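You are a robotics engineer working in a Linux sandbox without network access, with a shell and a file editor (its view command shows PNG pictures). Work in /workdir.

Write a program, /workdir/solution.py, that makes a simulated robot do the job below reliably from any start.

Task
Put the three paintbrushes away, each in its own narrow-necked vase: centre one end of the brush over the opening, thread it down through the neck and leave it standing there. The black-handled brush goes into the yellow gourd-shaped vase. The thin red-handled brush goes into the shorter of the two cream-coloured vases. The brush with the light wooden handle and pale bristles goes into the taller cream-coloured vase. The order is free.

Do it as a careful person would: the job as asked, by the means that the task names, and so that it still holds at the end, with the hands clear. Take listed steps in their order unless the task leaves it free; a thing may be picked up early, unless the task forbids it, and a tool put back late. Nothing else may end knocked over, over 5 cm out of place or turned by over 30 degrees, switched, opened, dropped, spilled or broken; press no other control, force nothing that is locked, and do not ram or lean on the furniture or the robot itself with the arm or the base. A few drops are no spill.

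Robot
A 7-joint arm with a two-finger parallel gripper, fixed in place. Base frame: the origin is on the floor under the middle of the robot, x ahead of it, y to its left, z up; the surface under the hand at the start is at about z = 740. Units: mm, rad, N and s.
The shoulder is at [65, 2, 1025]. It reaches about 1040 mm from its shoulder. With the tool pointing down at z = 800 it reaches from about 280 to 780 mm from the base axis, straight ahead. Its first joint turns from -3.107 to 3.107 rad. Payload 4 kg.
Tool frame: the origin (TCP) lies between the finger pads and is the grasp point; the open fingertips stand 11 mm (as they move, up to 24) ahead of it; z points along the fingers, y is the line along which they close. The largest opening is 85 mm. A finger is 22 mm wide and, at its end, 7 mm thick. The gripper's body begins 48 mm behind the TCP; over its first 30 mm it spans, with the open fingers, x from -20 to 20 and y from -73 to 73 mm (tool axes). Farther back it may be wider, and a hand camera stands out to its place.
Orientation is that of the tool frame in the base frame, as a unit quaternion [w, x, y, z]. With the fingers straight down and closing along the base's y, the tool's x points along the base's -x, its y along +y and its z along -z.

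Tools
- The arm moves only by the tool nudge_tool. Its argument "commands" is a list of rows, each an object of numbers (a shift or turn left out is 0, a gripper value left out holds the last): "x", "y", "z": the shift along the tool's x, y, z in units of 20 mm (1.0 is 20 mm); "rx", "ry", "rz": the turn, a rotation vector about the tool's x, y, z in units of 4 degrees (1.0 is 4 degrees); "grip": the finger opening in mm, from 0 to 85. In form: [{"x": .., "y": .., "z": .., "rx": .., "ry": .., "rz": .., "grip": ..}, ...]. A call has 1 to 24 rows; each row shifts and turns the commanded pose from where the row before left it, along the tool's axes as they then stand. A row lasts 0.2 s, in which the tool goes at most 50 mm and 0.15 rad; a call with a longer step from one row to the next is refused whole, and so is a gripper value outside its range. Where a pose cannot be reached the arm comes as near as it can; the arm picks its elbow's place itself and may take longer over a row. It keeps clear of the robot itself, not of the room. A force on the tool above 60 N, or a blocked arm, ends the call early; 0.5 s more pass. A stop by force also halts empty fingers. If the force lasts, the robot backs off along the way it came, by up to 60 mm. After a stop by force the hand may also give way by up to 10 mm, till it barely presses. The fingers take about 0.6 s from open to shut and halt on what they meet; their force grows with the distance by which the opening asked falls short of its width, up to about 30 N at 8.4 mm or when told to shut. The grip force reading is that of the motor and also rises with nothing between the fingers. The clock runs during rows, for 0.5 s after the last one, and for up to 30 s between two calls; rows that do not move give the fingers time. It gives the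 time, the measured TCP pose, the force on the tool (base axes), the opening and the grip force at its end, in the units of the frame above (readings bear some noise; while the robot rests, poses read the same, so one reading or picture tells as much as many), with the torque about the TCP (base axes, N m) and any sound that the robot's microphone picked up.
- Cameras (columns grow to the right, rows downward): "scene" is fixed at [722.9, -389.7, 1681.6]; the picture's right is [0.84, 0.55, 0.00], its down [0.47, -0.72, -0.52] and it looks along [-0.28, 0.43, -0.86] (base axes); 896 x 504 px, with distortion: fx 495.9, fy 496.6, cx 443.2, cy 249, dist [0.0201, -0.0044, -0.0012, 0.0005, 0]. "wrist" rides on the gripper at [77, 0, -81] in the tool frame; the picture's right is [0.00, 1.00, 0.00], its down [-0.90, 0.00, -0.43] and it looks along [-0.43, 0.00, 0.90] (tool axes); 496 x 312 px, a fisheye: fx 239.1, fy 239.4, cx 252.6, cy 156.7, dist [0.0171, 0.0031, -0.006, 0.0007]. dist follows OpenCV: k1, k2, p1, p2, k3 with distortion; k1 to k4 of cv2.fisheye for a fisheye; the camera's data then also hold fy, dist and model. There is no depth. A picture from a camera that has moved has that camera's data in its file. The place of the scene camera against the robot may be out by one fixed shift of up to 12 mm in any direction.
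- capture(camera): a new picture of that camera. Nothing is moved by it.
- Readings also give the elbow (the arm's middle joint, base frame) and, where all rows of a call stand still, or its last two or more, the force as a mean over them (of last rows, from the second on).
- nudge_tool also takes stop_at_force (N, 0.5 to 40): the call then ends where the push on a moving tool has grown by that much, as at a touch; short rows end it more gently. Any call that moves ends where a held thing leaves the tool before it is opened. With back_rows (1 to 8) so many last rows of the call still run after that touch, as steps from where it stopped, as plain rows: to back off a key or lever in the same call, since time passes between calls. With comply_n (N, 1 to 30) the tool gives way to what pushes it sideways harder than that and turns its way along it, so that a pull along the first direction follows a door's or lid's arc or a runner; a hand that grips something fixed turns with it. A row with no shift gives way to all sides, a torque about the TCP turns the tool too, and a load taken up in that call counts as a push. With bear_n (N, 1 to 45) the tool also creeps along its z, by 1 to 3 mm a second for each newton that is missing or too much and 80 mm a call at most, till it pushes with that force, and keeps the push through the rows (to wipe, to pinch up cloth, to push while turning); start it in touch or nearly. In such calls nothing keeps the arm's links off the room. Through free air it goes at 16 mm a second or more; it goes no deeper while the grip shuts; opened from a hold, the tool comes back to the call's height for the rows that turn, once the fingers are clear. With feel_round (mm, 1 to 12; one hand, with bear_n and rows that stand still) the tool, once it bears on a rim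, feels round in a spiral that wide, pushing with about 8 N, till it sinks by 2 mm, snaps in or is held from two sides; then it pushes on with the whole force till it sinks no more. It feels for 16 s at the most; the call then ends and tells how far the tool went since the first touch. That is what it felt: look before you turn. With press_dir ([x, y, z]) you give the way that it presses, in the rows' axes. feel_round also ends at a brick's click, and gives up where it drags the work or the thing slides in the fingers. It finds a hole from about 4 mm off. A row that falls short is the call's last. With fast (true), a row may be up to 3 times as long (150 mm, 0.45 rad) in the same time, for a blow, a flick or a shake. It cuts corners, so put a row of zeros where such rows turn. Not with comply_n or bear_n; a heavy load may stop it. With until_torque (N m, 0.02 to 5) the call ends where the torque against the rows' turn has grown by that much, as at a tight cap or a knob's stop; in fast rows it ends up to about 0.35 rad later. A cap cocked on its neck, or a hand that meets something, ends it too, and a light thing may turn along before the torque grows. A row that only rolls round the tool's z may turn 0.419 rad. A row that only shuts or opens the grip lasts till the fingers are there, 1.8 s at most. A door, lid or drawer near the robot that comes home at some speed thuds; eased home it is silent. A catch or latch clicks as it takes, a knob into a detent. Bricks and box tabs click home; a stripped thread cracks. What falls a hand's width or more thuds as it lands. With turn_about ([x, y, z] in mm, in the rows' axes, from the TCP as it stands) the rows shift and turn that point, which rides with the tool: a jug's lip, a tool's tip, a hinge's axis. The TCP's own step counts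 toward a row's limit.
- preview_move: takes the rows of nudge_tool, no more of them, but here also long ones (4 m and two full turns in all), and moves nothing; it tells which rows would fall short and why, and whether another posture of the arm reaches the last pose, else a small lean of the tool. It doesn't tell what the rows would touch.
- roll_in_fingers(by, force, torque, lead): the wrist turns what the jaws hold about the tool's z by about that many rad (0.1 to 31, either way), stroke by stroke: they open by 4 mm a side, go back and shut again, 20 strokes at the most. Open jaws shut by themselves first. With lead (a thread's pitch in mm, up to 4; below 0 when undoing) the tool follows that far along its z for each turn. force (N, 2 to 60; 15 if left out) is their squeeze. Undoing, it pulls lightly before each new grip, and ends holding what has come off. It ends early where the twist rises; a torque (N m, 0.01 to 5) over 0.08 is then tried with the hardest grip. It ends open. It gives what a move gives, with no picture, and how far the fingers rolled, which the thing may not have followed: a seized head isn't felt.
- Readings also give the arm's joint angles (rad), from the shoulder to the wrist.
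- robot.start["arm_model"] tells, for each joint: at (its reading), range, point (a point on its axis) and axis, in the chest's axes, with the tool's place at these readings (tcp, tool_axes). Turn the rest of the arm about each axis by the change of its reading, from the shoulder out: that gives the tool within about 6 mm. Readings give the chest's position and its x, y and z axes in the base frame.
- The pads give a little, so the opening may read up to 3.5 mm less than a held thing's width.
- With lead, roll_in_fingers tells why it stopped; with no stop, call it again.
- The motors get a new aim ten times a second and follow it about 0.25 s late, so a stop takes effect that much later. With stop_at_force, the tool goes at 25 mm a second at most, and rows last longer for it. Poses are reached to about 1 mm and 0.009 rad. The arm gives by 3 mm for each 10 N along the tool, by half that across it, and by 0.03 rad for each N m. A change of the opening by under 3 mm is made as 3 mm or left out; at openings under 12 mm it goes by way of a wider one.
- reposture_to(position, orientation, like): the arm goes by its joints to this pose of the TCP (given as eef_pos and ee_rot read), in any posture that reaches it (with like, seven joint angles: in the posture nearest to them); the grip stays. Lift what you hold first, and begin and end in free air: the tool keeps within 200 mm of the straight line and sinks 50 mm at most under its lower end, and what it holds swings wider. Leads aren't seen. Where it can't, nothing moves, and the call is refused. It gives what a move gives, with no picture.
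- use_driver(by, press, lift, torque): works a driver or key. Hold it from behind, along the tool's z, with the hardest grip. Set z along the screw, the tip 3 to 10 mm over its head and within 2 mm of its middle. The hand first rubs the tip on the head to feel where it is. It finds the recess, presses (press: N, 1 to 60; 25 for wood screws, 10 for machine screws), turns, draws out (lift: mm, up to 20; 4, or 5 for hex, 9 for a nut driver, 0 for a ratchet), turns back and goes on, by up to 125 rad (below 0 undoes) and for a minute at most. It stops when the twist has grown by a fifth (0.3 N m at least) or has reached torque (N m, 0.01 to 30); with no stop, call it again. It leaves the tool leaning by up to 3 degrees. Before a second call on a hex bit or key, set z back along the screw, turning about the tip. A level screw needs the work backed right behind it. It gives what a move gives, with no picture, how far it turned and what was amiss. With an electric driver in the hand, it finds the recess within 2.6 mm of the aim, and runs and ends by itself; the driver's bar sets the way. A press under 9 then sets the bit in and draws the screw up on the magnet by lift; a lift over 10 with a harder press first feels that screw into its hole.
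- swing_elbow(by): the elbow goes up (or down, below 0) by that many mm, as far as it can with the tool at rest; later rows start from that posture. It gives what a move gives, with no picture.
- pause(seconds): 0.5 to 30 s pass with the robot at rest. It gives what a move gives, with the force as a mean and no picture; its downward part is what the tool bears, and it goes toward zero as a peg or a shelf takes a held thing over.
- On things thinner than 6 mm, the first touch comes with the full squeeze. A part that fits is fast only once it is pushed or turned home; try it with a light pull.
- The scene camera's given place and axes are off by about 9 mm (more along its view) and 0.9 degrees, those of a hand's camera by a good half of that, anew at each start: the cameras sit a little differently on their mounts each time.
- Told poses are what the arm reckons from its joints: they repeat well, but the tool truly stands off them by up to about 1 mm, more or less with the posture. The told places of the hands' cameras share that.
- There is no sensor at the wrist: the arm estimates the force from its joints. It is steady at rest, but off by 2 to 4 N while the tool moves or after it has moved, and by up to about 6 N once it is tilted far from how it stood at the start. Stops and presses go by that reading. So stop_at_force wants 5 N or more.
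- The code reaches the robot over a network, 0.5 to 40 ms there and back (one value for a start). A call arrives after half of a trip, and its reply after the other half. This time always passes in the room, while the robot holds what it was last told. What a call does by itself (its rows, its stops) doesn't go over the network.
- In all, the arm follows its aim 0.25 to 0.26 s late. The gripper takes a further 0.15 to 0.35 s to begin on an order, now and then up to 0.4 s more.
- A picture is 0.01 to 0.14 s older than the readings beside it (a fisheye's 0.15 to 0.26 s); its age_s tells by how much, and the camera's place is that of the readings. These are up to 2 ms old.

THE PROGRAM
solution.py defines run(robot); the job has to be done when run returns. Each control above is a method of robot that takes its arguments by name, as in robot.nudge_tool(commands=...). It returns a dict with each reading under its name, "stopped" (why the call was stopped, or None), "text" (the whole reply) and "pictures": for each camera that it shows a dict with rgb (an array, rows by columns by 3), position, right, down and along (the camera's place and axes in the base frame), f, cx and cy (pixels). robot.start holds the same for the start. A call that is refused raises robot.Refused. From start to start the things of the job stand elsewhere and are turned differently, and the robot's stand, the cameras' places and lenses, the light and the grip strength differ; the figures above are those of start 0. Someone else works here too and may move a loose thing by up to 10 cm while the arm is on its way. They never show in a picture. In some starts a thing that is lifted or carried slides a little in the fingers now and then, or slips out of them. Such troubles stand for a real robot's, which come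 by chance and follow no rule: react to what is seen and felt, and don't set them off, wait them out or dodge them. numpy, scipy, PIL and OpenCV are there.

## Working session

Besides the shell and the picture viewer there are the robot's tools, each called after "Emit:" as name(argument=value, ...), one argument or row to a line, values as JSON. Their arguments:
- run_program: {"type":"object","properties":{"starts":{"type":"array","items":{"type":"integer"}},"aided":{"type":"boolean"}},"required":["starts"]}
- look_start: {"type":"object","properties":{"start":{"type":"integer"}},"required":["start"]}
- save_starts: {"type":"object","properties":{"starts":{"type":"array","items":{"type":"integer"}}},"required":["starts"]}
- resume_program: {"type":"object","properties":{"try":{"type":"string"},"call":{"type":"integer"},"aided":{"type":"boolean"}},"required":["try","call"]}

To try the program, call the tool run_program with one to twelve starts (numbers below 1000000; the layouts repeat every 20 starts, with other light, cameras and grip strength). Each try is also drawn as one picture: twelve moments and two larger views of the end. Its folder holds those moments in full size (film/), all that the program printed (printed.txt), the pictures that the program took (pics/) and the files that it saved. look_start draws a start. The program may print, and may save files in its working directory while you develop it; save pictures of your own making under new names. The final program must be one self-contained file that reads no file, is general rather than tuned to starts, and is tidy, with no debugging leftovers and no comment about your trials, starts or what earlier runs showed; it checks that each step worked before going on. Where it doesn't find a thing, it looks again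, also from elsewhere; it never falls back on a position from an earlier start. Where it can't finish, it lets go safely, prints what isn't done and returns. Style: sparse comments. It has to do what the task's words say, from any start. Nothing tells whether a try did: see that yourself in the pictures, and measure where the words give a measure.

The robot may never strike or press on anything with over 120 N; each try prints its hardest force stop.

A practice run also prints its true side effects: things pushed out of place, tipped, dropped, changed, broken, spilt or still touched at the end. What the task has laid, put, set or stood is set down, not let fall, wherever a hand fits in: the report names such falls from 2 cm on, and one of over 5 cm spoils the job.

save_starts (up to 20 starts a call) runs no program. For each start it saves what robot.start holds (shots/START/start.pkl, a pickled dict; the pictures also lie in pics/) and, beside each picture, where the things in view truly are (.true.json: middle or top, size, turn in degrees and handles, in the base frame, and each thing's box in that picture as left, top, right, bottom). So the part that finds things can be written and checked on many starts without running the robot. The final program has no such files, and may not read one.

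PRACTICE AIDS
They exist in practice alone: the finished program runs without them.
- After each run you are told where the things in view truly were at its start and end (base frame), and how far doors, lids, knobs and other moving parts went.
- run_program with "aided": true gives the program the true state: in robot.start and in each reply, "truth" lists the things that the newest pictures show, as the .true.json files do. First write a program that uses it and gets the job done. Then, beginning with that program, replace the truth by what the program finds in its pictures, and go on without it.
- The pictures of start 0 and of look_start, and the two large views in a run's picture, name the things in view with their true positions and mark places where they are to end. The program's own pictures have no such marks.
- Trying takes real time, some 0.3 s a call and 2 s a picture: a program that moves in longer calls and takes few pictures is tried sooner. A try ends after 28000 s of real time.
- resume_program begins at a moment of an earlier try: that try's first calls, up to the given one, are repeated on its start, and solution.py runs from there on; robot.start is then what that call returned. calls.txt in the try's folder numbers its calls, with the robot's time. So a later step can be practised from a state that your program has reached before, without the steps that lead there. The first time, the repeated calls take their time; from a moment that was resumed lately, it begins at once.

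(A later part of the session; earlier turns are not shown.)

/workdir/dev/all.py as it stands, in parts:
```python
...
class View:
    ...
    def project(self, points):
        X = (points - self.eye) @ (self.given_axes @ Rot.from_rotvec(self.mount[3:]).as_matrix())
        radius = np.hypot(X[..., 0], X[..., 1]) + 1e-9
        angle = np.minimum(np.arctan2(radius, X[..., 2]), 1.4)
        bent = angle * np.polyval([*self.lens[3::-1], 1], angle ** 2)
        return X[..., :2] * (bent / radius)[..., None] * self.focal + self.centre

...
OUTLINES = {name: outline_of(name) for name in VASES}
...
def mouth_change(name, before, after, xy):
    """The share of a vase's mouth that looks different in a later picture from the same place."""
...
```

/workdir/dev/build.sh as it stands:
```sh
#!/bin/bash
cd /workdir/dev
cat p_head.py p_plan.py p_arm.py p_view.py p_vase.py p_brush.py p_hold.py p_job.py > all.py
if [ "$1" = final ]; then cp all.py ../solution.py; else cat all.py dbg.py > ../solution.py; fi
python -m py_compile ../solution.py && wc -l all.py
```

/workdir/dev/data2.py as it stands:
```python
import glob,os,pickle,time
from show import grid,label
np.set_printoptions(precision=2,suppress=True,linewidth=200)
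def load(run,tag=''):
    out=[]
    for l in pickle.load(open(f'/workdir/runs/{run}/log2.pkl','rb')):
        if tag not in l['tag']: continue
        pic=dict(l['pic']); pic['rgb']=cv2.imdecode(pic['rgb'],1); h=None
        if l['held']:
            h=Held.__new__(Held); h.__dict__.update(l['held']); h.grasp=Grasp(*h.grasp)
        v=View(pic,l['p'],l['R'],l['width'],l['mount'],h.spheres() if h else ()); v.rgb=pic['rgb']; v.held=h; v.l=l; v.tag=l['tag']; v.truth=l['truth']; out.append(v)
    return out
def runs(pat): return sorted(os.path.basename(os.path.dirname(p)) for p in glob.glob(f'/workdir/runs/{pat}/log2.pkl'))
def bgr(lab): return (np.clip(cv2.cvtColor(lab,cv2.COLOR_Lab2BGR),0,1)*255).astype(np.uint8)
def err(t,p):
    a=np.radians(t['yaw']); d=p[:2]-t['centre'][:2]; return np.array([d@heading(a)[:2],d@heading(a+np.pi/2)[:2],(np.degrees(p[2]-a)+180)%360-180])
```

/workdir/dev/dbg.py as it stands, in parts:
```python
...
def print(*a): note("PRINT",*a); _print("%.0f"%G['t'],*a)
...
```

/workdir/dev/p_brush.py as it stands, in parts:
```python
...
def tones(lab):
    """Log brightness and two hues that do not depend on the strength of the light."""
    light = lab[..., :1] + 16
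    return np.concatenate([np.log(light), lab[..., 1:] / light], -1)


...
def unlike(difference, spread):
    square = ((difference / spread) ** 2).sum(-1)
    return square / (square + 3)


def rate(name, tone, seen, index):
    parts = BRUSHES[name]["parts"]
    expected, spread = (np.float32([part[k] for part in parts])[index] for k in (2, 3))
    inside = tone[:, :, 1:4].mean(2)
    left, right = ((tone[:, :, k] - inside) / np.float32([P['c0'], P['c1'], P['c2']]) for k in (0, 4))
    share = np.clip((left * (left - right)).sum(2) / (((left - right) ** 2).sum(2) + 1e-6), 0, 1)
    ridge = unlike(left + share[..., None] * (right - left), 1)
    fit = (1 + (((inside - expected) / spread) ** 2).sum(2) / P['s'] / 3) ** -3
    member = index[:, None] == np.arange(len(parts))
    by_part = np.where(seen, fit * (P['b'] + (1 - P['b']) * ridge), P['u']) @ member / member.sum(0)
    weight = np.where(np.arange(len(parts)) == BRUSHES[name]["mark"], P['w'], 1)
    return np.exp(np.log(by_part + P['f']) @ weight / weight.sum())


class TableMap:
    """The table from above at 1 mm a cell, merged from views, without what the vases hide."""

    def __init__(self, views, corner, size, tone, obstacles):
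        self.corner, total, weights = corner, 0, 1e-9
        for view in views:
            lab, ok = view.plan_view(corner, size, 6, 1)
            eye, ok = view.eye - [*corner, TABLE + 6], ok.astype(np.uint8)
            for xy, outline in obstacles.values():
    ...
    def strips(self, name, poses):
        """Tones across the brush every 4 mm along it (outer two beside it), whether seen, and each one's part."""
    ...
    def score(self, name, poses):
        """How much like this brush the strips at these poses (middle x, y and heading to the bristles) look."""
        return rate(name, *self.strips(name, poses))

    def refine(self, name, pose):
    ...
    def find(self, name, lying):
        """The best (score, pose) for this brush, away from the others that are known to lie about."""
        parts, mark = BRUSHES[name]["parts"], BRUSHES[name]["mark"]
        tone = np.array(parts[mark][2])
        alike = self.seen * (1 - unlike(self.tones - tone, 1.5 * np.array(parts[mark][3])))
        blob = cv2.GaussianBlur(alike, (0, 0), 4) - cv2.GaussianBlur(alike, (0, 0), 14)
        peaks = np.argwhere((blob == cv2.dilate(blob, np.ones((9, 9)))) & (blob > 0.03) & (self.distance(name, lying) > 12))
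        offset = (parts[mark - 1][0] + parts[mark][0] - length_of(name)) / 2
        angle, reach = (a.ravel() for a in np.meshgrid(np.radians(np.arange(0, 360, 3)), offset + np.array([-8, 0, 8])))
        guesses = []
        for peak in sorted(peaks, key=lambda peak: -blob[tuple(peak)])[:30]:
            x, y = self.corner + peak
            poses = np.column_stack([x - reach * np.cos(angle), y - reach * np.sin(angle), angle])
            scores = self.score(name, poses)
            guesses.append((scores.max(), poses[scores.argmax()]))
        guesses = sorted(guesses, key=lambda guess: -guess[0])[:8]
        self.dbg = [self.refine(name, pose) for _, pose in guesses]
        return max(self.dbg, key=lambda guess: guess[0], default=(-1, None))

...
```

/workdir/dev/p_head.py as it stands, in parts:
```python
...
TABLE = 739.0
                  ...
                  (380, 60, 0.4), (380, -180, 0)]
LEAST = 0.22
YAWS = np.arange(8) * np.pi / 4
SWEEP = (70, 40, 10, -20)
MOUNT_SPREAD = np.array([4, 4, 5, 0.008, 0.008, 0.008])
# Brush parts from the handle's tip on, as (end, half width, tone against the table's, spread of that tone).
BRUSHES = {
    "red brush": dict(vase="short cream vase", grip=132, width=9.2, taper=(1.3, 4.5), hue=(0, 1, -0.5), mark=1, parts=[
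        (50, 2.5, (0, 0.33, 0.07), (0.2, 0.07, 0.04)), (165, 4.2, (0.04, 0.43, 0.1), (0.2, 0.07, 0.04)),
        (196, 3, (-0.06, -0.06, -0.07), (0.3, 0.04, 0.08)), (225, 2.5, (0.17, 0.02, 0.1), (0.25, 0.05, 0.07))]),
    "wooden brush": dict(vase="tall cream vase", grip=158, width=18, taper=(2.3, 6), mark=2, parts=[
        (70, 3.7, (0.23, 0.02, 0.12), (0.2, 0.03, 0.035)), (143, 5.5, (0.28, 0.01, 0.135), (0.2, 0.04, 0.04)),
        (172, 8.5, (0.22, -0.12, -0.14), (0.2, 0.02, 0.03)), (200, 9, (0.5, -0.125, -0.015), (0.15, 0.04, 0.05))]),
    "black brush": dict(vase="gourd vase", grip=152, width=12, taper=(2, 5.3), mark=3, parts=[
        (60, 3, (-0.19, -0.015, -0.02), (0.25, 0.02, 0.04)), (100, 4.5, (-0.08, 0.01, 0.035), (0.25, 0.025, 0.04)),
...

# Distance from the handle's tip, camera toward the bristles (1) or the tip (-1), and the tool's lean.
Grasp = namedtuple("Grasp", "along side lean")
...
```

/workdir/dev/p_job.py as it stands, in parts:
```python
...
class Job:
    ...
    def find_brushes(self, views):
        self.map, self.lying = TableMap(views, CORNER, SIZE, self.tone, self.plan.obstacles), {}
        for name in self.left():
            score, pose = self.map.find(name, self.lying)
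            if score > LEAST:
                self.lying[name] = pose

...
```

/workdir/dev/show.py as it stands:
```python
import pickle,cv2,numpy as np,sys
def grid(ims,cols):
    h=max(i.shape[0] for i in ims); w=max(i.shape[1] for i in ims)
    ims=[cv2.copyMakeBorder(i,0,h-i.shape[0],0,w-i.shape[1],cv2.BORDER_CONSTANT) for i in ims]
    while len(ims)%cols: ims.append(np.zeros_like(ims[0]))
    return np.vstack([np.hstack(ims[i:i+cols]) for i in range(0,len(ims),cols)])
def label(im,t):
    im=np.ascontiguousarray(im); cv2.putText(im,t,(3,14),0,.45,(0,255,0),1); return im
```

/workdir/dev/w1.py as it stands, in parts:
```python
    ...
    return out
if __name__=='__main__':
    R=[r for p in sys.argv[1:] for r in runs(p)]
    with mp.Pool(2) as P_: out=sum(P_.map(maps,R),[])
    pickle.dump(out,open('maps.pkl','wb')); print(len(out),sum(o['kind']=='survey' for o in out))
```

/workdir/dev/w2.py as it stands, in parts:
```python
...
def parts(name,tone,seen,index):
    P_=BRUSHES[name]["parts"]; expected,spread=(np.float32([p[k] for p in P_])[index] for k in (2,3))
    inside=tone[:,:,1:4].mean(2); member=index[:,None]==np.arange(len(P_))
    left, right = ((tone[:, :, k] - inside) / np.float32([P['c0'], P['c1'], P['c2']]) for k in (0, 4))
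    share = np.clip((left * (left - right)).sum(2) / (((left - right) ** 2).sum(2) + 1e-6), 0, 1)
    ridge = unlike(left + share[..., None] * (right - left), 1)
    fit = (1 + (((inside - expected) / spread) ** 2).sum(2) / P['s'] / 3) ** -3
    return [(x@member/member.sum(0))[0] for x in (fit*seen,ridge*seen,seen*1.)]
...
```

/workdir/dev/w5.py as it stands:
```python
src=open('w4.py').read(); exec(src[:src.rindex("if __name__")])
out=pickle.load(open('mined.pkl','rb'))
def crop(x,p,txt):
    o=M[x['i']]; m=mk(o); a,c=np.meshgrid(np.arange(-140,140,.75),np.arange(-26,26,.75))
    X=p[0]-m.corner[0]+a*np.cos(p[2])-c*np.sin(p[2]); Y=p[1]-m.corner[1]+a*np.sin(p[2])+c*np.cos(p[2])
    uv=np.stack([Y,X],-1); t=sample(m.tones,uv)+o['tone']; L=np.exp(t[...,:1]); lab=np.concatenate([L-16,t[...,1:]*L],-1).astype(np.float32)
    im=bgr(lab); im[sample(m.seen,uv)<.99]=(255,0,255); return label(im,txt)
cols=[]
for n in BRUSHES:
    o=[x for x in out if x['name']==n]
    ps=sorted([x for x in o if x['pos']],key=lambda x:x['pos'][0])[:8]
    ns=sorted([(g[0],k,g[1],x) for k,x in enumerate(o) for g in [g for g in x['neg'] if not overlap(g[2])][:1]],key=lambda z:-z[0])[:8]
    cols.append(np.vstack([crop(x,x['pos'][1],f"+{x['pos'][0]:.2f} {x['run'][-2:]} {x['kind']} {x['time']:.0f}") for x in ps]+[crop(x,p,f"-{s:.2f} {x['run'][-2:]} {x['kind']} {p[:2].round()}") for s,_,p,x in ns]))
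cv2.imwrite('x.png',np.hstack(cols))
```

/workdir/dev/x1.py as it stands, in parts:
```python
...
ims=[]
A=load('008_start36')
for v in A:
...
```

View /workdir/dev/x.png

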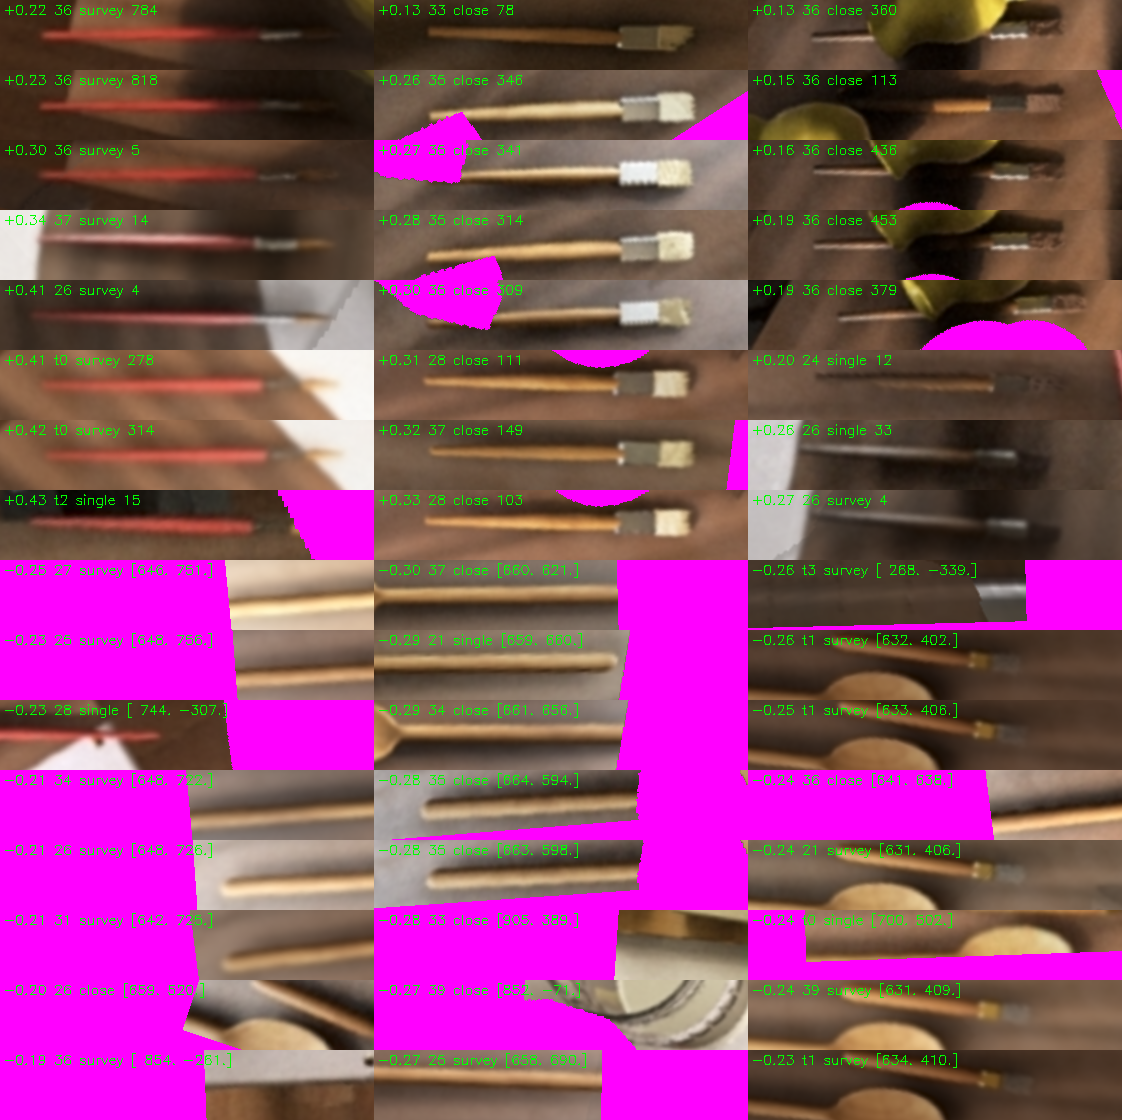

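```bash
cd /workdir/dev && cat > w6.py <<'E'
src=open('w1.py').read(); exec(src[:src.rindex("if __name__")])
from scipy.optimize import minimize
np.set_printoptions(precision=3)
def overlap(e): return abs(e[1])<25 and abs(e[0])<130
outs=[pickle.load(open(f,'rb')) for f in sorted(glob.glob('mined*.pkl'))]
def bad(x): return x['run']=='008_start36' and x['name']=='black brush' and 350<x['time']<470
D={}
for n in BRUSHES:
    pos=[x for x in outs[-1] if x['name']==n and x['pos'] and not bad(x)]; ids={x['i']:k for k,x in enumerate(pos)}
    neg=[];own=[]
    for out in outs:
        for x in out:
            if x['name']==n and x['neg']:
                for k,g in enumerate(x['neg']):
                    if not overlap(g[2]): neg.append((x['ns'][0][k],x['ns'][1][k],x['i']))
                    elif x['i'] in ids: own.append((x['ns'][0][k],x['ns'][1][k],ids[x['i']]))
    st=lambda L:tuple(np.array(z) for z in zip(*L))
    D[n]=dict(pos=st([(x['ps'][0][0],x['ps'][1][0]) for x in pos]),neg=st(neg),own=st(own),index=pos[0]['ps'][2],info=pos)
    print(n,len(pos),len(neg),len(own))
def feat(tone,Q):
    inside=tone[:,:,1:4].mean(2); fl=tone[:,:,[0,4]].mean((1,2))[:,None] if MODE==0 else tone[:,:,[0,4]].mean(2) if MODE==1 else np.median(tone[:,:,[0,4]],(1,2))[:,None]
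    return inside-fl*np.float32([Q['l0'],Q['l1'],Q['l1']])
def model(n,Q):
    t,seen=D[n]['pos']; idx=D[n]['index']; f=feat(t,Q); mu=[];sd=[]
    for k in range(idx.max()+1):
        y=f[:,idx==k][seen[:,idx==k]]; m=np.median(y,0); mu.append(m); sd.append(np.percentile(abs(y-m),80,0)/1.28)
    return np.array(mu),np.array(sd)
def rate2(n,tone,seen,Q,mod):
    idx=D[n]['index']; inside=tone[:,:,1:4].mean(2)
    left,right=((tone[:,:,k]-inside)/np.float32([Q['c0'],Q['c1'],Q['c2']]) for k in (0,4))
    share=np.clip((left*(left-right)).sum(2)/(((left-right)**2).sum(2)+1e-6),0,1)
    ridge=unlike(left+share[...,None]*(right-left),1)
    fit=(1+(((feat(tone,Q)-mod[0][idx])/(mod[1][idx]*[Q['s0'],Q['s1'],Q['s1']]))**2).sum(2)/9)**-3
    member=idx[:,None]==np.arange(idx.max()+1)
    by=np.where(seen,fit*(Q['b']+(1-Q['b'])*ridge),Q['u'])@member/member.sum(0)
    w=np.where(np.arange(idx.max()+1)==BRUSHES[n]['mark'],Q['w'],1)
    return np.exp(np.log(by+Q['f'])@w/w.sum())
def evaluate(Q,show=False):
    loss=0
    for n in BRUSHES:
        d=D[n]; mod=model(n,Q); p,g,o=(np.log(rate2(n,*d[k][:2],Q,mod)) for k in ('pos','neg','own'))
        gm=np.full(d['neg'][2].max()+1,-9.); np.maximum.at(gm,d['neg'][2],g); gm=gm[gm>-9]
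        sc=0.5*(p.std()+gm.std()); diff=(p[:,None]-gm)/sc
        loss+=np.log(np.mean(np.exp(-diff*1.2)))+0.3*np.log(np.mean(np.exp(-1.5*(p[d['own'][2]]-o)/sc)))
        if show: print(' ',n,np.exp(np.sort(p)[:6]),np.exp(np.median(p)).round(2),np.exp(-np.sort(-gm)[:5]),'own',np.exp(np.sort(p[d['own'][2]]-o)[:3]))
    return loss
if __name__=='__main__':
  MODE=int(sys.argv[1])
  Q=dict(c0=.12,c1=.03,c2=.04,s0=2,s1=2,b=.15,u=.05,w=2,f=.02,l0=.7,l1=.3); K=list(Q)
  print(evaluate(Q,True))
  x0=np.log(list(Q.values())); rng=np.random.default_rng(0); x=x0.copy(); F=lambda x:evaluate(dict(zip(K,np.exp(x))))+0.05*((x-x0)**2).sum(); best=F(x)
  for it in range(700):
    y=x+rng.normal(0,.3,len(x))*(rng.random(len(x))<.3); v=F(y)
    if v<best: x,best=y,v
  Q=dict(zip(K,np.exp(x).round(3))); print(MODE,{k:float(v) for k,v in Q.items()},evaluate(Q,True))
E
(python w6.py 0 > o0.txt & python w6.py 1 > o1.txt; wait); cat o0.txt o1.txt
```

```text
red brush 73 423 129
wooden brush 96 970 16
black brush 67 658 1
  red brush [0.389 0.408 0.414 0.419 0.501 0.527] 0.7 [0.184 0.181 0.181 0.173 0.148] own [1.059 1.08  1.083]
  wooden brush [0.427 0.448 0.449 0.45  0.466 0.473] 0.7 [0.375 0.358 0.346 0.344 0.341] own [2.686 3.122 4.639]
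  black brush [0.276 0.315 0.333 0.362 0.396 0.397] 0.47 [0.365 0.352 0.341 0.324 0.323] own [1.471]
-18.744267515632973
  red brush [0.815 0.819 0.826 0.839 0.841 0.853] 0.91 [0.44  0.426 0.421 0.415 0.41 ] own [1.054 1.077 1.083]
  wooden brush [0.715 0.773 0.812 0.835 0.838 0.842] 0.91 [0.823 0.75  0.747 0.744 0.741] own [1.99  1.99  2.084]
  black brush [0.594 0.62  0.663 0.685 0.693 0.695] 0.78 [0.681 0.671 0.658 0.654 0.645] own [1.457]
0 {'c0': 0.09, 'c1': 0.009, 'c2': 0.048, 's0': 23.585, 's1': 3.042, 'b': 0.029, 'u': 0.389, 'w': 10.951, 'f': 0.012, 'l0': 0.692, 'l1': 0.712} -45.189750036252406
red brush 73 423 129
wooden brush 96 970 16
black brush 67 658 1
  red brush [0.376 0.392 0.418 0.565 0.568 0.578] 0.69 [0.186 0.182 0.178 0.16  0.154] own [0.935 0.965 1.145]
  wooden brush [0.42  0.453 0.469 0.476 0.482 0.489] 0.7 [0.375 0.358 0.329 0.322 0.313] own [2.928 3.736 4.805]
  black brush [0.323 0.335 0.366 0.393 0.4   0.401] 0.47 [0.34  0.339 0.325 0.321 0.319] own [1.474]
-19.243523307010243
  red brush [0.858 0.873 0.885 0.886 0.893 0.9  ] 0.95 [0.483 0.477 0.475 0.463 0.463] own [1.018 1.034 1.044]
  wooden brush [0.769 0.821 0.83  0.831 0.836 0.84 ] 0.93 [0.874 0.816 0.811 0.804 0.803] own [1.891 1.965 1.985]
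  black brush [0.626 0.626 0.72  0.728 0.754 0.763] 0.84 [0.8   0.788 0.777 0.768 0.745] own [1.177]
1 {'c0': 0.058, 'c1': 0.011, 'c2': 0.098, 's0': 6.149, 's1': 4.467, 'b': 0.011, 'u': 0.442, 'w': 18.973, 'f': 0.014, 'l0': 2.98, 'l1': 0.264} -49.1728317198329
```

```bash
cd /workdir/dev && python - <<'E'
s=open('w6.py').read()
s=s.replace("sc=0.5*(p.std()+gm.std()); diff=(p[:,None]-gm)/sc","sc=max(np.median(p)-np.percentile(gm,75),1e-3)/5; diff=(p[:,None]-gm)/sc")
s=s.replace("+0.05*((x-x0)**2).sum()","+0.08*((x-x0)**2).sum()")
open('w6.py','w').write(s)
E
(python w6.py 0 > o0.txt & python w6.py 1 > o1.txt; wait); cat o0.txt o1.txt | grep -v "^[rwb]"
```

```text
  red brush [0.389 0.408 0.414 0.419 0.501 0.527] 0.7 [0.184 0.181 0.181 0.173 0.148] own [1.059 1.08  1.083]
  wooden brush [0.427 0.448 0.449 0.45  0.466 0.473] 0.7 [0.375 0.358 0.346 0.344 0.341] own [2.686 3.122 4.639]
  black brush [0.276 0.315 0.333 0.362 0.396 0.397] 0.47 [0.365 0.352 0.341 0.324 0.323] own [1.471]
-19.596128661305272
  red brush [0.527 0.562 0.584 0.646 0.652 0.663] 0.81 [0.24  0.232 0.232 0.223 0.169] own [0.946 0.972 1.121]
  wooden brush [0.513 0.606 0.632 0.647 0.654 0.659] 0.8 [0.572 0.515 0.484 0.464 0.443] own [3.369 4.19  4.99 ]
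  black brush [0.416 0.427 0.444 0.45  0.464 0.483] 0.61 [0.433 0.42  0.415 0.413 0.412] own [1.869]
0 {'c0': 0.201, 'c1': 0.01, 'c2': 0.027, 's0': 11.258, 's1': 1.787, 'b': 0.106, 'u': 0.06, 'w': 3.177, 'f': 0.035, 'l0': 0.623, 'l1': 0.385} -23.943632416122014
  red brush [0.376 0.392 0.418 0.565 0.568 0.578] 0.69 [0.186 0.182 0.178 0.16  0.154] own [0.935 0.965 1.145]
  wooden brush [0.42  0.453 0.469 0.476 0.482 0.489] 0.7 [0.375 0.358 0.329 0.322 0.313] own [2.928 3.736 4.805]
  black brush [0.323 0.335 0.366 0.393 0.4   0.401] 0.47 [0.34  0.339 0.325 0.321 0.319] own [1.474]
-21.822776821347382
  red brush [0.421 0.443 0.513 0.579 0.595 0.602] 0.74 [0.171 0.164 0.162 0.149 0.14 ] own [0.896 0.897 1.17 ]
  wooden brush [0.495 0.524 0.543 0.553 0.573 0.574] 0.74 [0.429 0.407 0.385 0.385 0.379] own [4.05  4.95  5.996]
  black brush [0.316 0.343 0.366 0.378 0.389 0.397] 0.48 [0.35  0.342 0.329 0.327 0.324] own [1.713]
1 {'c0': 0.11, 'c1': 0.021, 'c2': 0.046, 's0': 9.251, 's1': 1.7, 'b': 0.099, 'u': 0.024, 'w': 2.249, 'f': 0.03, 'l0': 0.492, 'l1': 0.178} -23.715251415475024
```

```bash
cd /workdir/dev && cat > w7.py <<'E'
import sys; src=open('w6.py').read(); exec(src[:src.rindex("if __name__")])
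MODE=1; Q={'c0': 0.11, 'c1': 0.021, 'c2': 0.046, 's0': 9.251, 's1': 1.7, 'b': 0.099, 'u': 0.024, 'w': 2.249, 'f': 0.03, 'l0': 0.492, 'l1': 0.178}
M=pickle.load(open('maps.pkl','rb'))
def mk(o):
    m=TableMap.__new__(TableMap); m.__dict__.update(o['m']); m.tones=m.tones.astype(np.float32); m.seen=m.seen.astype(np.float32); return m
s5=open('w5.py').read(); exec(s5[s5.index("def crop"):s5.index("cols=[]")])
cols=[]
for n in ['wooden brush','black brush']:
    mod=model(n,Q); print(n,mod)
    o=[x for x in outs[-1] if x['name']==n]
    ps=sorted([(rate2(n,*x['ps'][:2],Q,mod)[0],k,x) for k,x in enumerate(o) if x['pos'] and not bad(x)])[:14]
    ns=[]
    for k,x in enumerate(o):
        if x['neg']:
            s=rate2(n,*x['ns'][:2],Q,mod)*[not overlap(g[2]) for g in x['neg']]; ns.append((-s.max(),k,x['neg'][s.argmax()][1],x))
    cols.append(np.vstack([crop(x,x['pos'][1],f"+{s:.2f} {x['run'][-2:]} {x['kind']} {x['time']:.0f}") for s,_,x in ps]))
    cols.append(np.vstack([crop(x,p,f"{s:.2f} {x['run'][-2:]} {x['kind']} {p[:2].round()}") for s,_,p,x in sorted(ns)[:14]]))
cv2.imwrite('x.png',np.hstack(cols))
E
python w7.py
```

```text
red brush 73 423 129
wooden brush 96 970 16
black brush 67 658 1
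wooden brush (array([[ 0.294,  0.019,  0.121],
       [ 0.382,  0.007,  0.15 ],
       [ 0.243, -0.113, -0.122],
       [ 0.483, -0.119, -0.011]], dtype=float32), array([[0.117, 0.026, 0.026],
       [0.109, 0.037, 0.038],
       [0.139, 0.018, 0.038],
       [0.125, 0.037, 0.049]], dtype=float32))
black brush (array([[-0.179, -0.008, -0.015],
       [-0.056,  0.011,  0.032],
       [ 0.087,  0.034,  0.079],
       [ 0.222, -0.102, -0.125],
       [-0.094,  0.001, -0.039]], dtype=float32), array([[0.176, 0.014, 0.027],
       [0.184, 0.017, 0.031],
       [0.153, 0.021, 0.042],
       [0.129, 0.014, 0.03 ],
       [0.145, 0.014, 0.016]], dtype=float32))
```

View /workdir/dev/x.png

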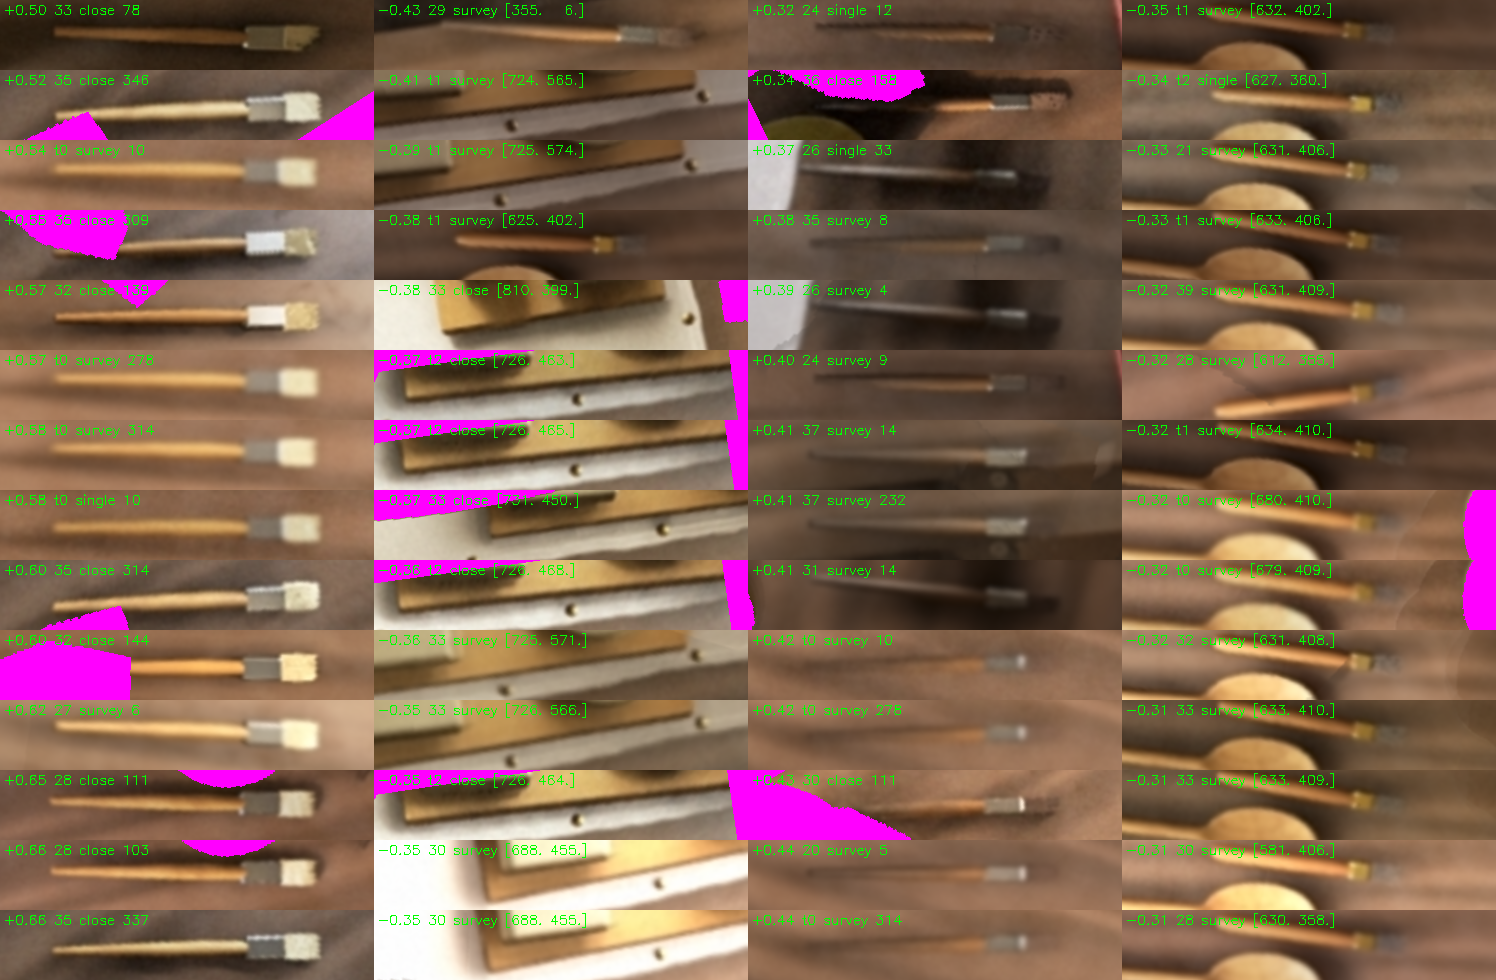

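```bash
cd /workdir/dev && python - <<'E'
s=open('w6.py').read()
a=s.index("def feat"); b=s.index("def model")
s=s[:a]+'''def feat(tone,Q): return tone[:,:,1:4].mean(2)
'''+s[b:]
s=s.replace("fit=(1+(((feat(tone,Q)-mod[0][idx])/(mod[1][idx]*[Q['s0'],Q['s1'],Q['s1']]))**2).sum(2)/9)**-3",
"""fit=(1+(((feat(tone,Q)-mod[0][idx])/(mod[1][idx]*[Q['s0'],Q['s1'],Q['s1']]))**2).sum(2)/9)**-3
    bare=1-unlike(tone[:,:,[0,4],1:],np.float32([Q['fa'],Q['fb']]))
    fit=fit*(bare.prod(2) if MODE==0 else 1)
    g=1 if MODE==0 else bare.prod(2).mean(1)**Q['g']""")
s=s.replace("return np.exp(np.log(by+Q['f'])@w/w.sum())","return g*np.exp(np.log(by+Q['f'])@w/w.sum())")
s=s.replace("Q=dict(c0=.12,c1=.03,c2=.04,s0=2,s1=2,b=.15,u=.05,w=2,f=.02,l0=.7,l1=.3)","Q=dict(c0=.12,c1=.02,c2=.04,s0=20,s1=1.8,b=.1,u=.04,w=2,f=.03,fa=.05,fb=.06,g=1)")
open('w6.py','w').write(s)
E
(python w6.py 0 > o0.txt & python w6.py 1 > o1.txt; wait); cat o0.txt o1.txt | grep -v "^[rwb]"
```

```text
  red brush [0.066 0.073 0.075 0.084 0.084 0.09 ] 0.17 [0.11  0.102 0.1   0.098 0.098] own [0.535 0.555 0.647]
  wooden brush [0.153 0.203 0.209 0.22  0.226 0.227] 0.41 [0.352 0.285 0.258 0.208 0.195] own [1.78  2.35  3.221]
  black brush [0.127 0.175 0.205 0.246 0.247 0.254] 0.35 [0.186 0.177 0.176 0.17  0.165] own [1.107]
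-9.869719706039815
  red brush [0.353 0.382 0.429 0.464 0.515 0.525] 0.7 [0.178 0.173 0.173 0.163 0.162] own [0.929 0.964 1.112]
  wooden brush [0.435 0.529 0.542 0.544 0.566 0.57 ] 0.74 [0.423 0.377 0.377 0.359 0.337] own [3.925 4.113 4.915]
  black brush [0.319 0.358 0.363 0.377 0.389 0.392] 0.55 [0.35  0.344 0.341 0.34  0.333] own [1.993]
0 {'c0': 0.172, 'c1': 0.011, 'c2': 0.022, 's0': 22.907, 's1': 1.384, 'b': 0.088, 'u': 0.033, 'w': 2.129, 'f': 0.043, 'fa': 0.387, 'fb': 0.619, 'g': 1.134} -23.127334675338513
  red brush [0.042 0.062 0.068 0.068 0.074 0.083] 0.18 [0.129 0.124 0.116 0.101 0.1  ] own [0.356 0.358 0.399]
  wooden brush [0.161 0.163 0.167 0.167 0.171 0.177] 0.37 [0.315 0.273 0.252 0.206 0.204] own [2.207 2.583 4.381]
  black brush [0.074 0.094 0.201 0.219 0.223 0.226] 0.36 [0.181 0.179 0.176 0.174 0.166] own [1.307]
-2.6821983028665635
  red brush [0.329 0.351 0.417 0.437 0.467 0.481] 0.67 [0.149 0.147 0.138 0.128 0.117] own [0.936 0.937 1.105]
  wooden brush [0.436 0.505 0.521 0.531 0.531 0.556] 0.71 [0.429 0.361 0.351 0.334 0.314] own [4.538 5.238 6.605]
  black brush [0.286 0.332 0.335 0.352 0.359 0.368] 0.52 [0.326 0.314 0.313 0.311 0.308] own [1.992]
1 {'c0': 0.166, 'c1': 0.012, 'c2': 0.026, 's0': 33.458, 's1': 1.497, 'b': 0.058, 'u': 0.031, 'w': 2.584, 'f': 0.022, 'fa': 0.144, 'fb': 0.21, 'g': 0.283} -23.090815942561836
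```

```bash
cd /workdir/dev && mkdir -p old8 && cp p_*.py dbg.py old8/ && cat > w8.py <<'E'
import sys; src=open('w6.py').read(); exec(src[:src.rindex("if __name__")])
MODE=1
Q=dict(c0=.15,c1=.015,c2=.03,s0=1e3,s1=1.6,b=.1,u=.03,w=2.3,f=.03,fa=1,fb=1,g=0)
print(evaluate(Q,True))
for n in BRUSHES:
    mu,sd=model(n,Q); print(n,np.hstack([mu[:,1:],sd[:,1:]*1.6]))
E
python w8.py
```

```text
red brush 73 423 129
wooden brush 96 970 16
black brush 67 658 1
  red brush [0.423 0.452 0.486 0.568 0.575 0.597] 0.75 [0.174 0.172 0.165 0.151 0.148] own [0.917 0.918 1.097]
  wooden brush [0.493 0.568 0.572 0.582 0.585 0.586] 0.76 [0.444 0.413 0.395 0.38  0.372] own [4.027 4.735 5.924]
  black brush [0.322 0.367 0.376 0.395 0.396 0.396] 0.53 [0.366 0.354 0.349 0.347 0.344] own [1.791]
-22.86398786683801
red brush [[ 0.338  0.076  0.102  0.051]
 [ 0.435  0.104  0.093  0.065]
 [-0.065 -0.07   0.057  0.104]
 [ 0.011  0.078  0.088  0.124]]
wooden brush [[ 0.022  0.13   0.043  0.045]
 [ 0.012  0.16   0.058  0.065]
 [-0.117 -0.125  0.03   0.071]
 [-0.123 -0.008  0.062  0.082]]
black brush [[-0.01  -0.021  0.022  0.043]
 [ 0.011  0.029  0.029  0.055]
 [ 0.035  0.079  0.036  0.07 ]
 [-0.105 -0.131  0.025  0.052]
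 [ 0.002 -0.044  0.024  0.028]]
```

```bash
cd /workdir/dev && python - <<'E'
s=open('w6.py').read()
a=s.index("def rate2"); b=s.index("def evaluate")
s=s[:a]+'''def rate2(n,tone,seen,Q,mod):
    idx=D[n]['index']; inside=tone[:,:,1:4].mean(2)
    left,right=((tone[:,:,k]-inside)/np.float32([Q['c0'],Q['c1'],Q['c2']]) for k in (0,4))
    share=np.clip((left*(left-right)).sum(2)/(((left-right)**2).sum(2)+1e-6),0,1)
    ridge=unlike(left+share[...,None]*(right-left),1)
    if MODE==0: fit=(1+(((inside-mod[0][idx])/(mod[1][idx]*Q['s1']))[...,1:]**2).sum(2)/9)**-3
    else: fit=((1+(((tone[:,:,1:4]-mod[0][idx,None])/(mod[1][idx,None]*Q['s1']))[...,1:]**2).sum(3)/9)**-3).mean(2)
    member=idx[:,None]==np.arange(idx.max()+1)
    by=(np.where(seen,fit*(Q['b']+(1-Q['b'])*ridge)+Q['f'],Q['u'])**Q['e']@member/member.sum(0))**(1/Q['e'])
    w=np.where(np.arange(idx.max()+1)==BRUSHES[n]['mark'],Q['w'],1)
    return np.exp(np.log(by)@w/w.sum())
'''+s[b:]
s=s.replace("Q=dict(c0=.12,c1=.02,c2=.04,s0=20,s1=1.8,b=.1,u=.04,w=2,f=.03,fa=.05,fb=.06,g=1)","Q=dict(c0=.15,c1=.015,c2=.03,s1=1.6,b=.1,u=.06,w=2.3,f=.03,e=.3)")
open('w6.py','w').write(s)
E
(python w6.py 0 > o0.txt & python w6.py 1 > o1.txt; wait); cat o0.txt o1.txt | grep -v "^[rwb]"
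```

```text
  red brush [0.402 0.431 0.453 0.52  0.535 0.56 ] 0.72 [0.15  0.145 0.135 0.135 0.135] own [0.914 0.92  1.107]
  wooden brush [0.485 0.525 0.54  0.55  0.552 0.569] 0.75 [0.412 0.377 0.365 0.35  0.341] own [4.186 4.783 6.31 ]
  black brush [0.303 0.315 0.322 0.332 0.383 0.384] 0.52 [0.307 0.298 0.298 0.29  0.282] own [1.89]
-23.17074472963599
  red brush [0.38  0.42  0.432 0.507 0.514 0.549] 0.72 [0.146 0.144 0.14  0.136 0.136] own [0.901 0.919 1.138]
  wooden brush [0.453 0.504 0.51  0.533 0.547 0.559] 0.73 [0.419 0.372 0.363 0.345 0.344] own [4.154 5.01  6.576]
  black brush [0.285 0.307 0.329 0.332 0.35  0.358] 0.5 [0.291 0.288 0.281 0.28  0.279] own [1.985]
0 {'c0': 0.258, 'c1': 0.014, 'c2': 0.029, 's1': 1.487, 'b': 0.081, 'u': 0.057, 'w': 2.459, 'f': 0.052, 'e': 0.25} -23.456038138531284
  red brush [0.399 0.429 0.465 0.483 0.508 0.529] 0.66 [0.149 0.145 0.135 0.135 0.134] own [0.915 0.92  1.118]
  wooden brush [0.477 0.498 0.506 0.511 0.539 0.539] 0.66 [0.402 0.39  0.374 0.353 0.335] own [3.84  4.703 6.159]
  black brush [0.298 0.303 0.307 0.312 0.341 0.383] 0.48 [0.294 0.288 0.278 0.277 0.275] own [1.747]
-22.778773871408962
  red brush [0.461 0.491 0.495 0.51  0.535 0.555] 0.69 [0.219 0.198 0.198 0.196 0.196] own [0.994 1.009 1.194]
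  wooden brush [0.526 0.527 0.537 0.545 0.565 0.571] 0.69 [0.429 0.42  0.403 0.385 0.366] own [3.333 3.372 4.255]
  black brush [0.328 0.332 0.341 0.36  0.369 0.416] 0.51 [0.323 0.317 0.308 0.307 0.305] own [1.686]
1 {'c0': 0.133, 'c1': 0.014, 'c2': 0.03, 's1': 1.6, 'b': 0.095, 'u': 0.106, 'w': 2.166, 'f': 0.051, 'e': 0.263} -23.208895184969208
```

```bash
cd /workdir/dev && python - <<'E'
import re
s=open('p_head.py').read()
a=s.index("# Brush parts"); b=s.index("# Distance from the handle")
s=s[:a]+'''# Brush parts from the handle's tip on, as (end, half width, hues against the table's, their spread).
# The mark is the most telling part, and least the lowest score that counts as found.
BRUSHES = {
    "red brush": dict(vase="short cream vase", grip=132, width=9.2, taper=(1.3, 4.5), mark=1, least=0.27, hue=(0, 1, -0.5), parts=[
        (50, 2.5, (0.34, 0.08), (0.1, 0.05)), (165, 4.2, (0.43, 0.1), (0.09, 0.06)),
        (196, 3, (-0.065, -0.07), (0.055, 0.1)), (225, 2.5, (0.01, 0.08), (0.08, 0.12))]),
    "wooden brush": dict(vase="tall cream vase", grip=158, width=18, taper=(2.3, 6), mark=2, least=0.42, parts=[
        (70, 3.7, (0.02, 0.13), (0.04, 0.045)), (143, 5.5, (0.01, 0.16), (0.055, 0.06)),
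        (172, 8.5, (-0.117, -0.125), (0.03, 0.07)), (200, 9, (-0.123, -0.01), (0.06, 0.08))]),
    "black brush": dict(vase="gourd vase", grip=152, width=12, taper=(2, 5.3), mark=3, least=0.3, parts=[
        (60, 3, (-0.01, -0.02), (0.022, 0.04)), (100, 4.5, (0.01, 0.03), (0.028, 0.055)),
        (134, 5, (0.035, 0.08), (0.035, 0.07)), (163, 6, (-0.105, -0.13), (0.025, 0.05)),
        (190, 6, (0, -0.044), (0.023, 0.028))]),
}

'''+s[b:]
s=s.replace("LEAST = 0.22\n","")
open('p_head.py','w').write(s)
s=open('p_brush.py').read()
s=re.sub(r"P=dict.*\n","",s)
a=s.index("def rate("); b=s.index("class TableMap")
s=s[:a]+s[b:]
s=s.replace('''        return rate(name, *self.strips(name, poses))
''','''        parts = BRUSHES[name]["parts"]
        tone, seen, index = self.strips(name, poses)
        inside = tone[:, :, 1:4].mean(2)
        hues, spread = (np.float32([part[k] for part in parts])[index] for k in (2, 3))
        fit = (1 + (((inside[..., 1:] - hues) / spread) ** 2).sum(2) / 9) ** -3
        # A mere edge has the inside somewhere between its two flanks; a brush stands out from both.
        left, right = ((tone[:, :, k] - inside) / np.float32([0.18, 0.015, 0.03]) for k in (0, 4))
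        share = np.clip((left * (left - right)).sum(2) / (((left - right) ** 2).sum(2) + 1e-6), 0, 1)
        ridge = unlike(left + share[..., None] * (right - left), 1)
        weight = np.where(index == BRUSHES[name]["mark"], 2.3, 1) / np.bincount(index)[index]
        return np.exp(np.log(np.where(seen, fit * (0.1 + 0.9 * ridge) + 0.05, 0.08)) @ weight / weight.sum())
''')
s=s.replace('''        tone = np.array(parts[mark][2])
        alike = self.seen * (1 - unlike(self.tones - tone, 1.5 * np.array(parts[mark][3])))
''','''        alike = self.seen * (1 - unlike(self.tones[..., 1:] - parts[mark][2], np.array(parts[mark][3])))
''')
open('p_brush.py','w').write(s)
s=open('p_job.py').read()
s=s.replace("score > LEAST",'score > BRUSHES[name]["least"]')
open('p_job.py','w').write(s)
E
./build.sh; cp mined.pkl mined0.pkl; python w4.py; python w5.py
```

```text
1052 all.py
red brush survey 31 pos [0.46 0.46 0.54 0.54 0.55 0.59] 0.71 neg [0.18 0.18 0.18 0.17 0.17] missed 0 beaten 1 err [4.   3.49 1.15]
red brush single 14 pos [0.42 0.58 0.61 0.63 0.64 0.71] 0.72 neg [0.18 0.16 0.16 0.16 0.15] missed 0 beaten 1 err [3.35 3.33 0.96]
red brush close 28 pos [0.6  0.61 0.66 0.67 0.67 0.68] 0.72 neg [0.19 0.16 0.15 0.15 0.14] missed 0 beaten 0 err [3.65 2.95 1.15]
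wooden brush survey 30 pos [0.6  0.63 0.63 0.68 0.68 0.72] 0.77 neg [0.52 0.52 0.42 0.39 0.39] missed 0 beaten 0 err [3.   4.79 1.88]
wooden brush single 14 pos [0.6  0.71 0.73 0.73 0.74 0.74] 0.75 neg [0.37 0.36 0.36 0.34 0.34] missed 0 beaten 0 err [3.35 2.92 2.11]
wooden brush close 52 pos [0.48 0.53 0.56 0.56 0.57 0.62] 0.76 neg [0.41 0.4  0.39 0.38 0.38] missed 0 beaten 0 err [2.46 2.4  2.01]
black brush survey 32 pos [0.36 0.39 0.4  0.42 0.45 0.46] 0.52 neg [0.31 0.3  0.29 0.29 0.29] missed 0 beaten 0 err [2.06 4.14 3.98]
black brush single 14 pos [0.31 0.41 0.48 0.5  0.51 0.53] 0.57 neg [0.29 0.27 0.26 0.25 0.24] missed 0 beaten 0 err [3.19 4.15 4.44]
black brush close 25 pos [0.17 0.23 0.25 0.27 0.32 0.38] 0.53 neg [0.32 0.28 0.28 0.28 0.28] missed 4 beaten 4 err [3.8  3.19 2.01]
```

View /workdir/dev/x.png

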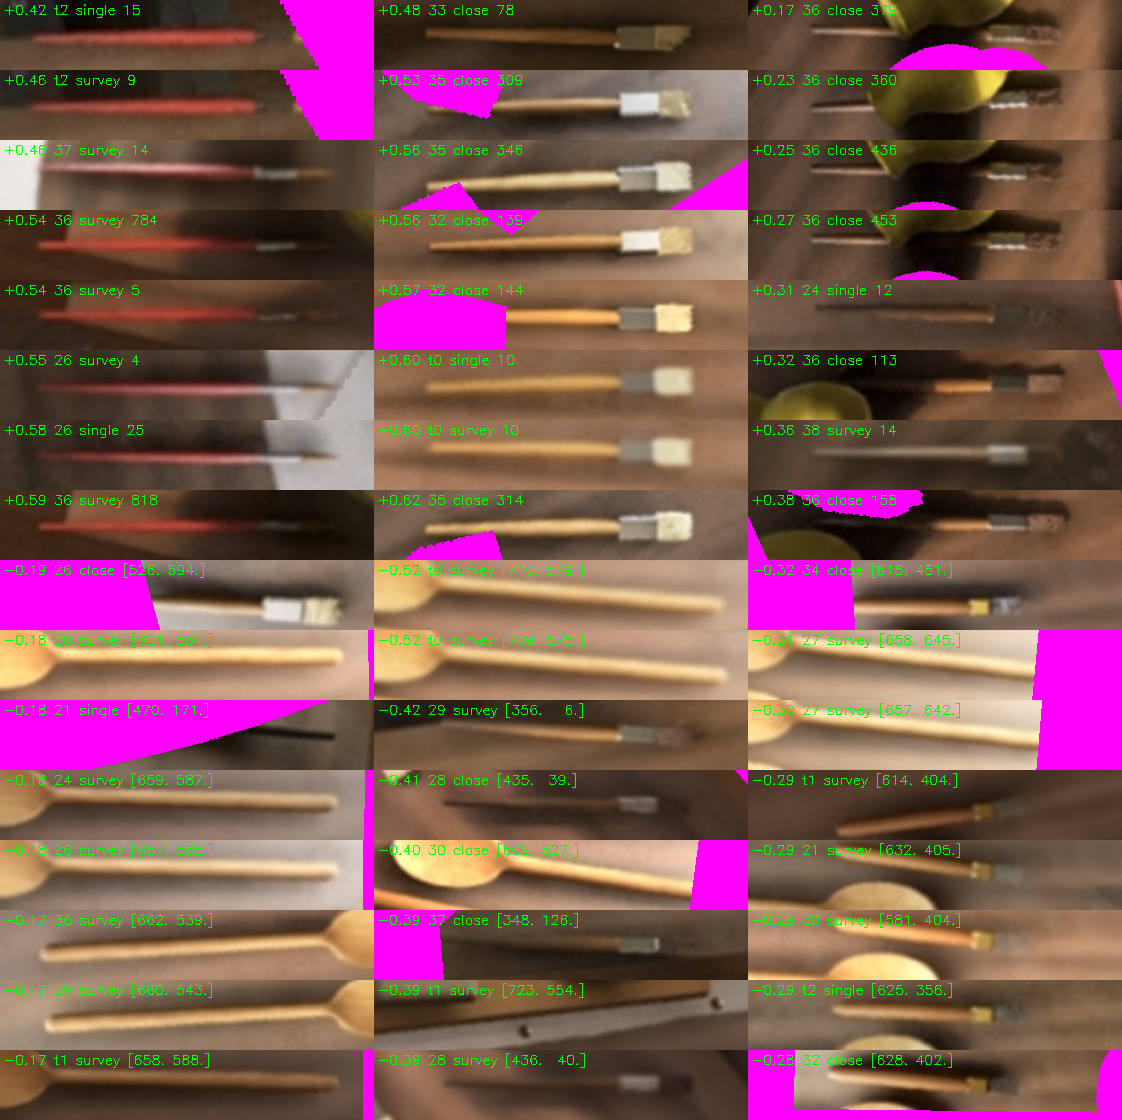

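```bash
cd /workdir/dev && sed -i 's/mark=2, least=0.42/mark=2, least=0.45/' p_head.py && ./build.sh && cat > x2.py <<'E'
exec(open('all.py').read()); exec(open('data2.py').read())
ims=[];pairs=[]
for run in runs('008*'):
    A=load(run); face=None
    for v in A:
        if 'face' in v.tag: face=v
        if v.tag.endswith('put_away/thread'):
            n=BRUSHES[v.l['name']]['vase']; xy=v.l['vases'][n]; pairs.append((run,n,face,v,xy))
for run,n,a,b,xy in pairs:
    s=mouth_change(n,a,b,xy)
    if 'tall' in n or s<.2:
        c=b.project(np.array([*xy,TABLE+OUTLINES[n][-1,0]])).astype(int)
        ims.append(label(np.hstack([cv2.resize(cv2.getRectSubPix(v.rgb[...,::-1].copy(),(70,70),tuple(map(float,c))),None,fx=3,fy=3,interpolation=cv2.INTER_CUBIC) for v in (a,b)]),f"{run[-2:]} {n} {s:.2f}"))
cv2.imwrite('x.png',grid(ims,3))
E
python x2.py
```

```text
1052 all.py
```

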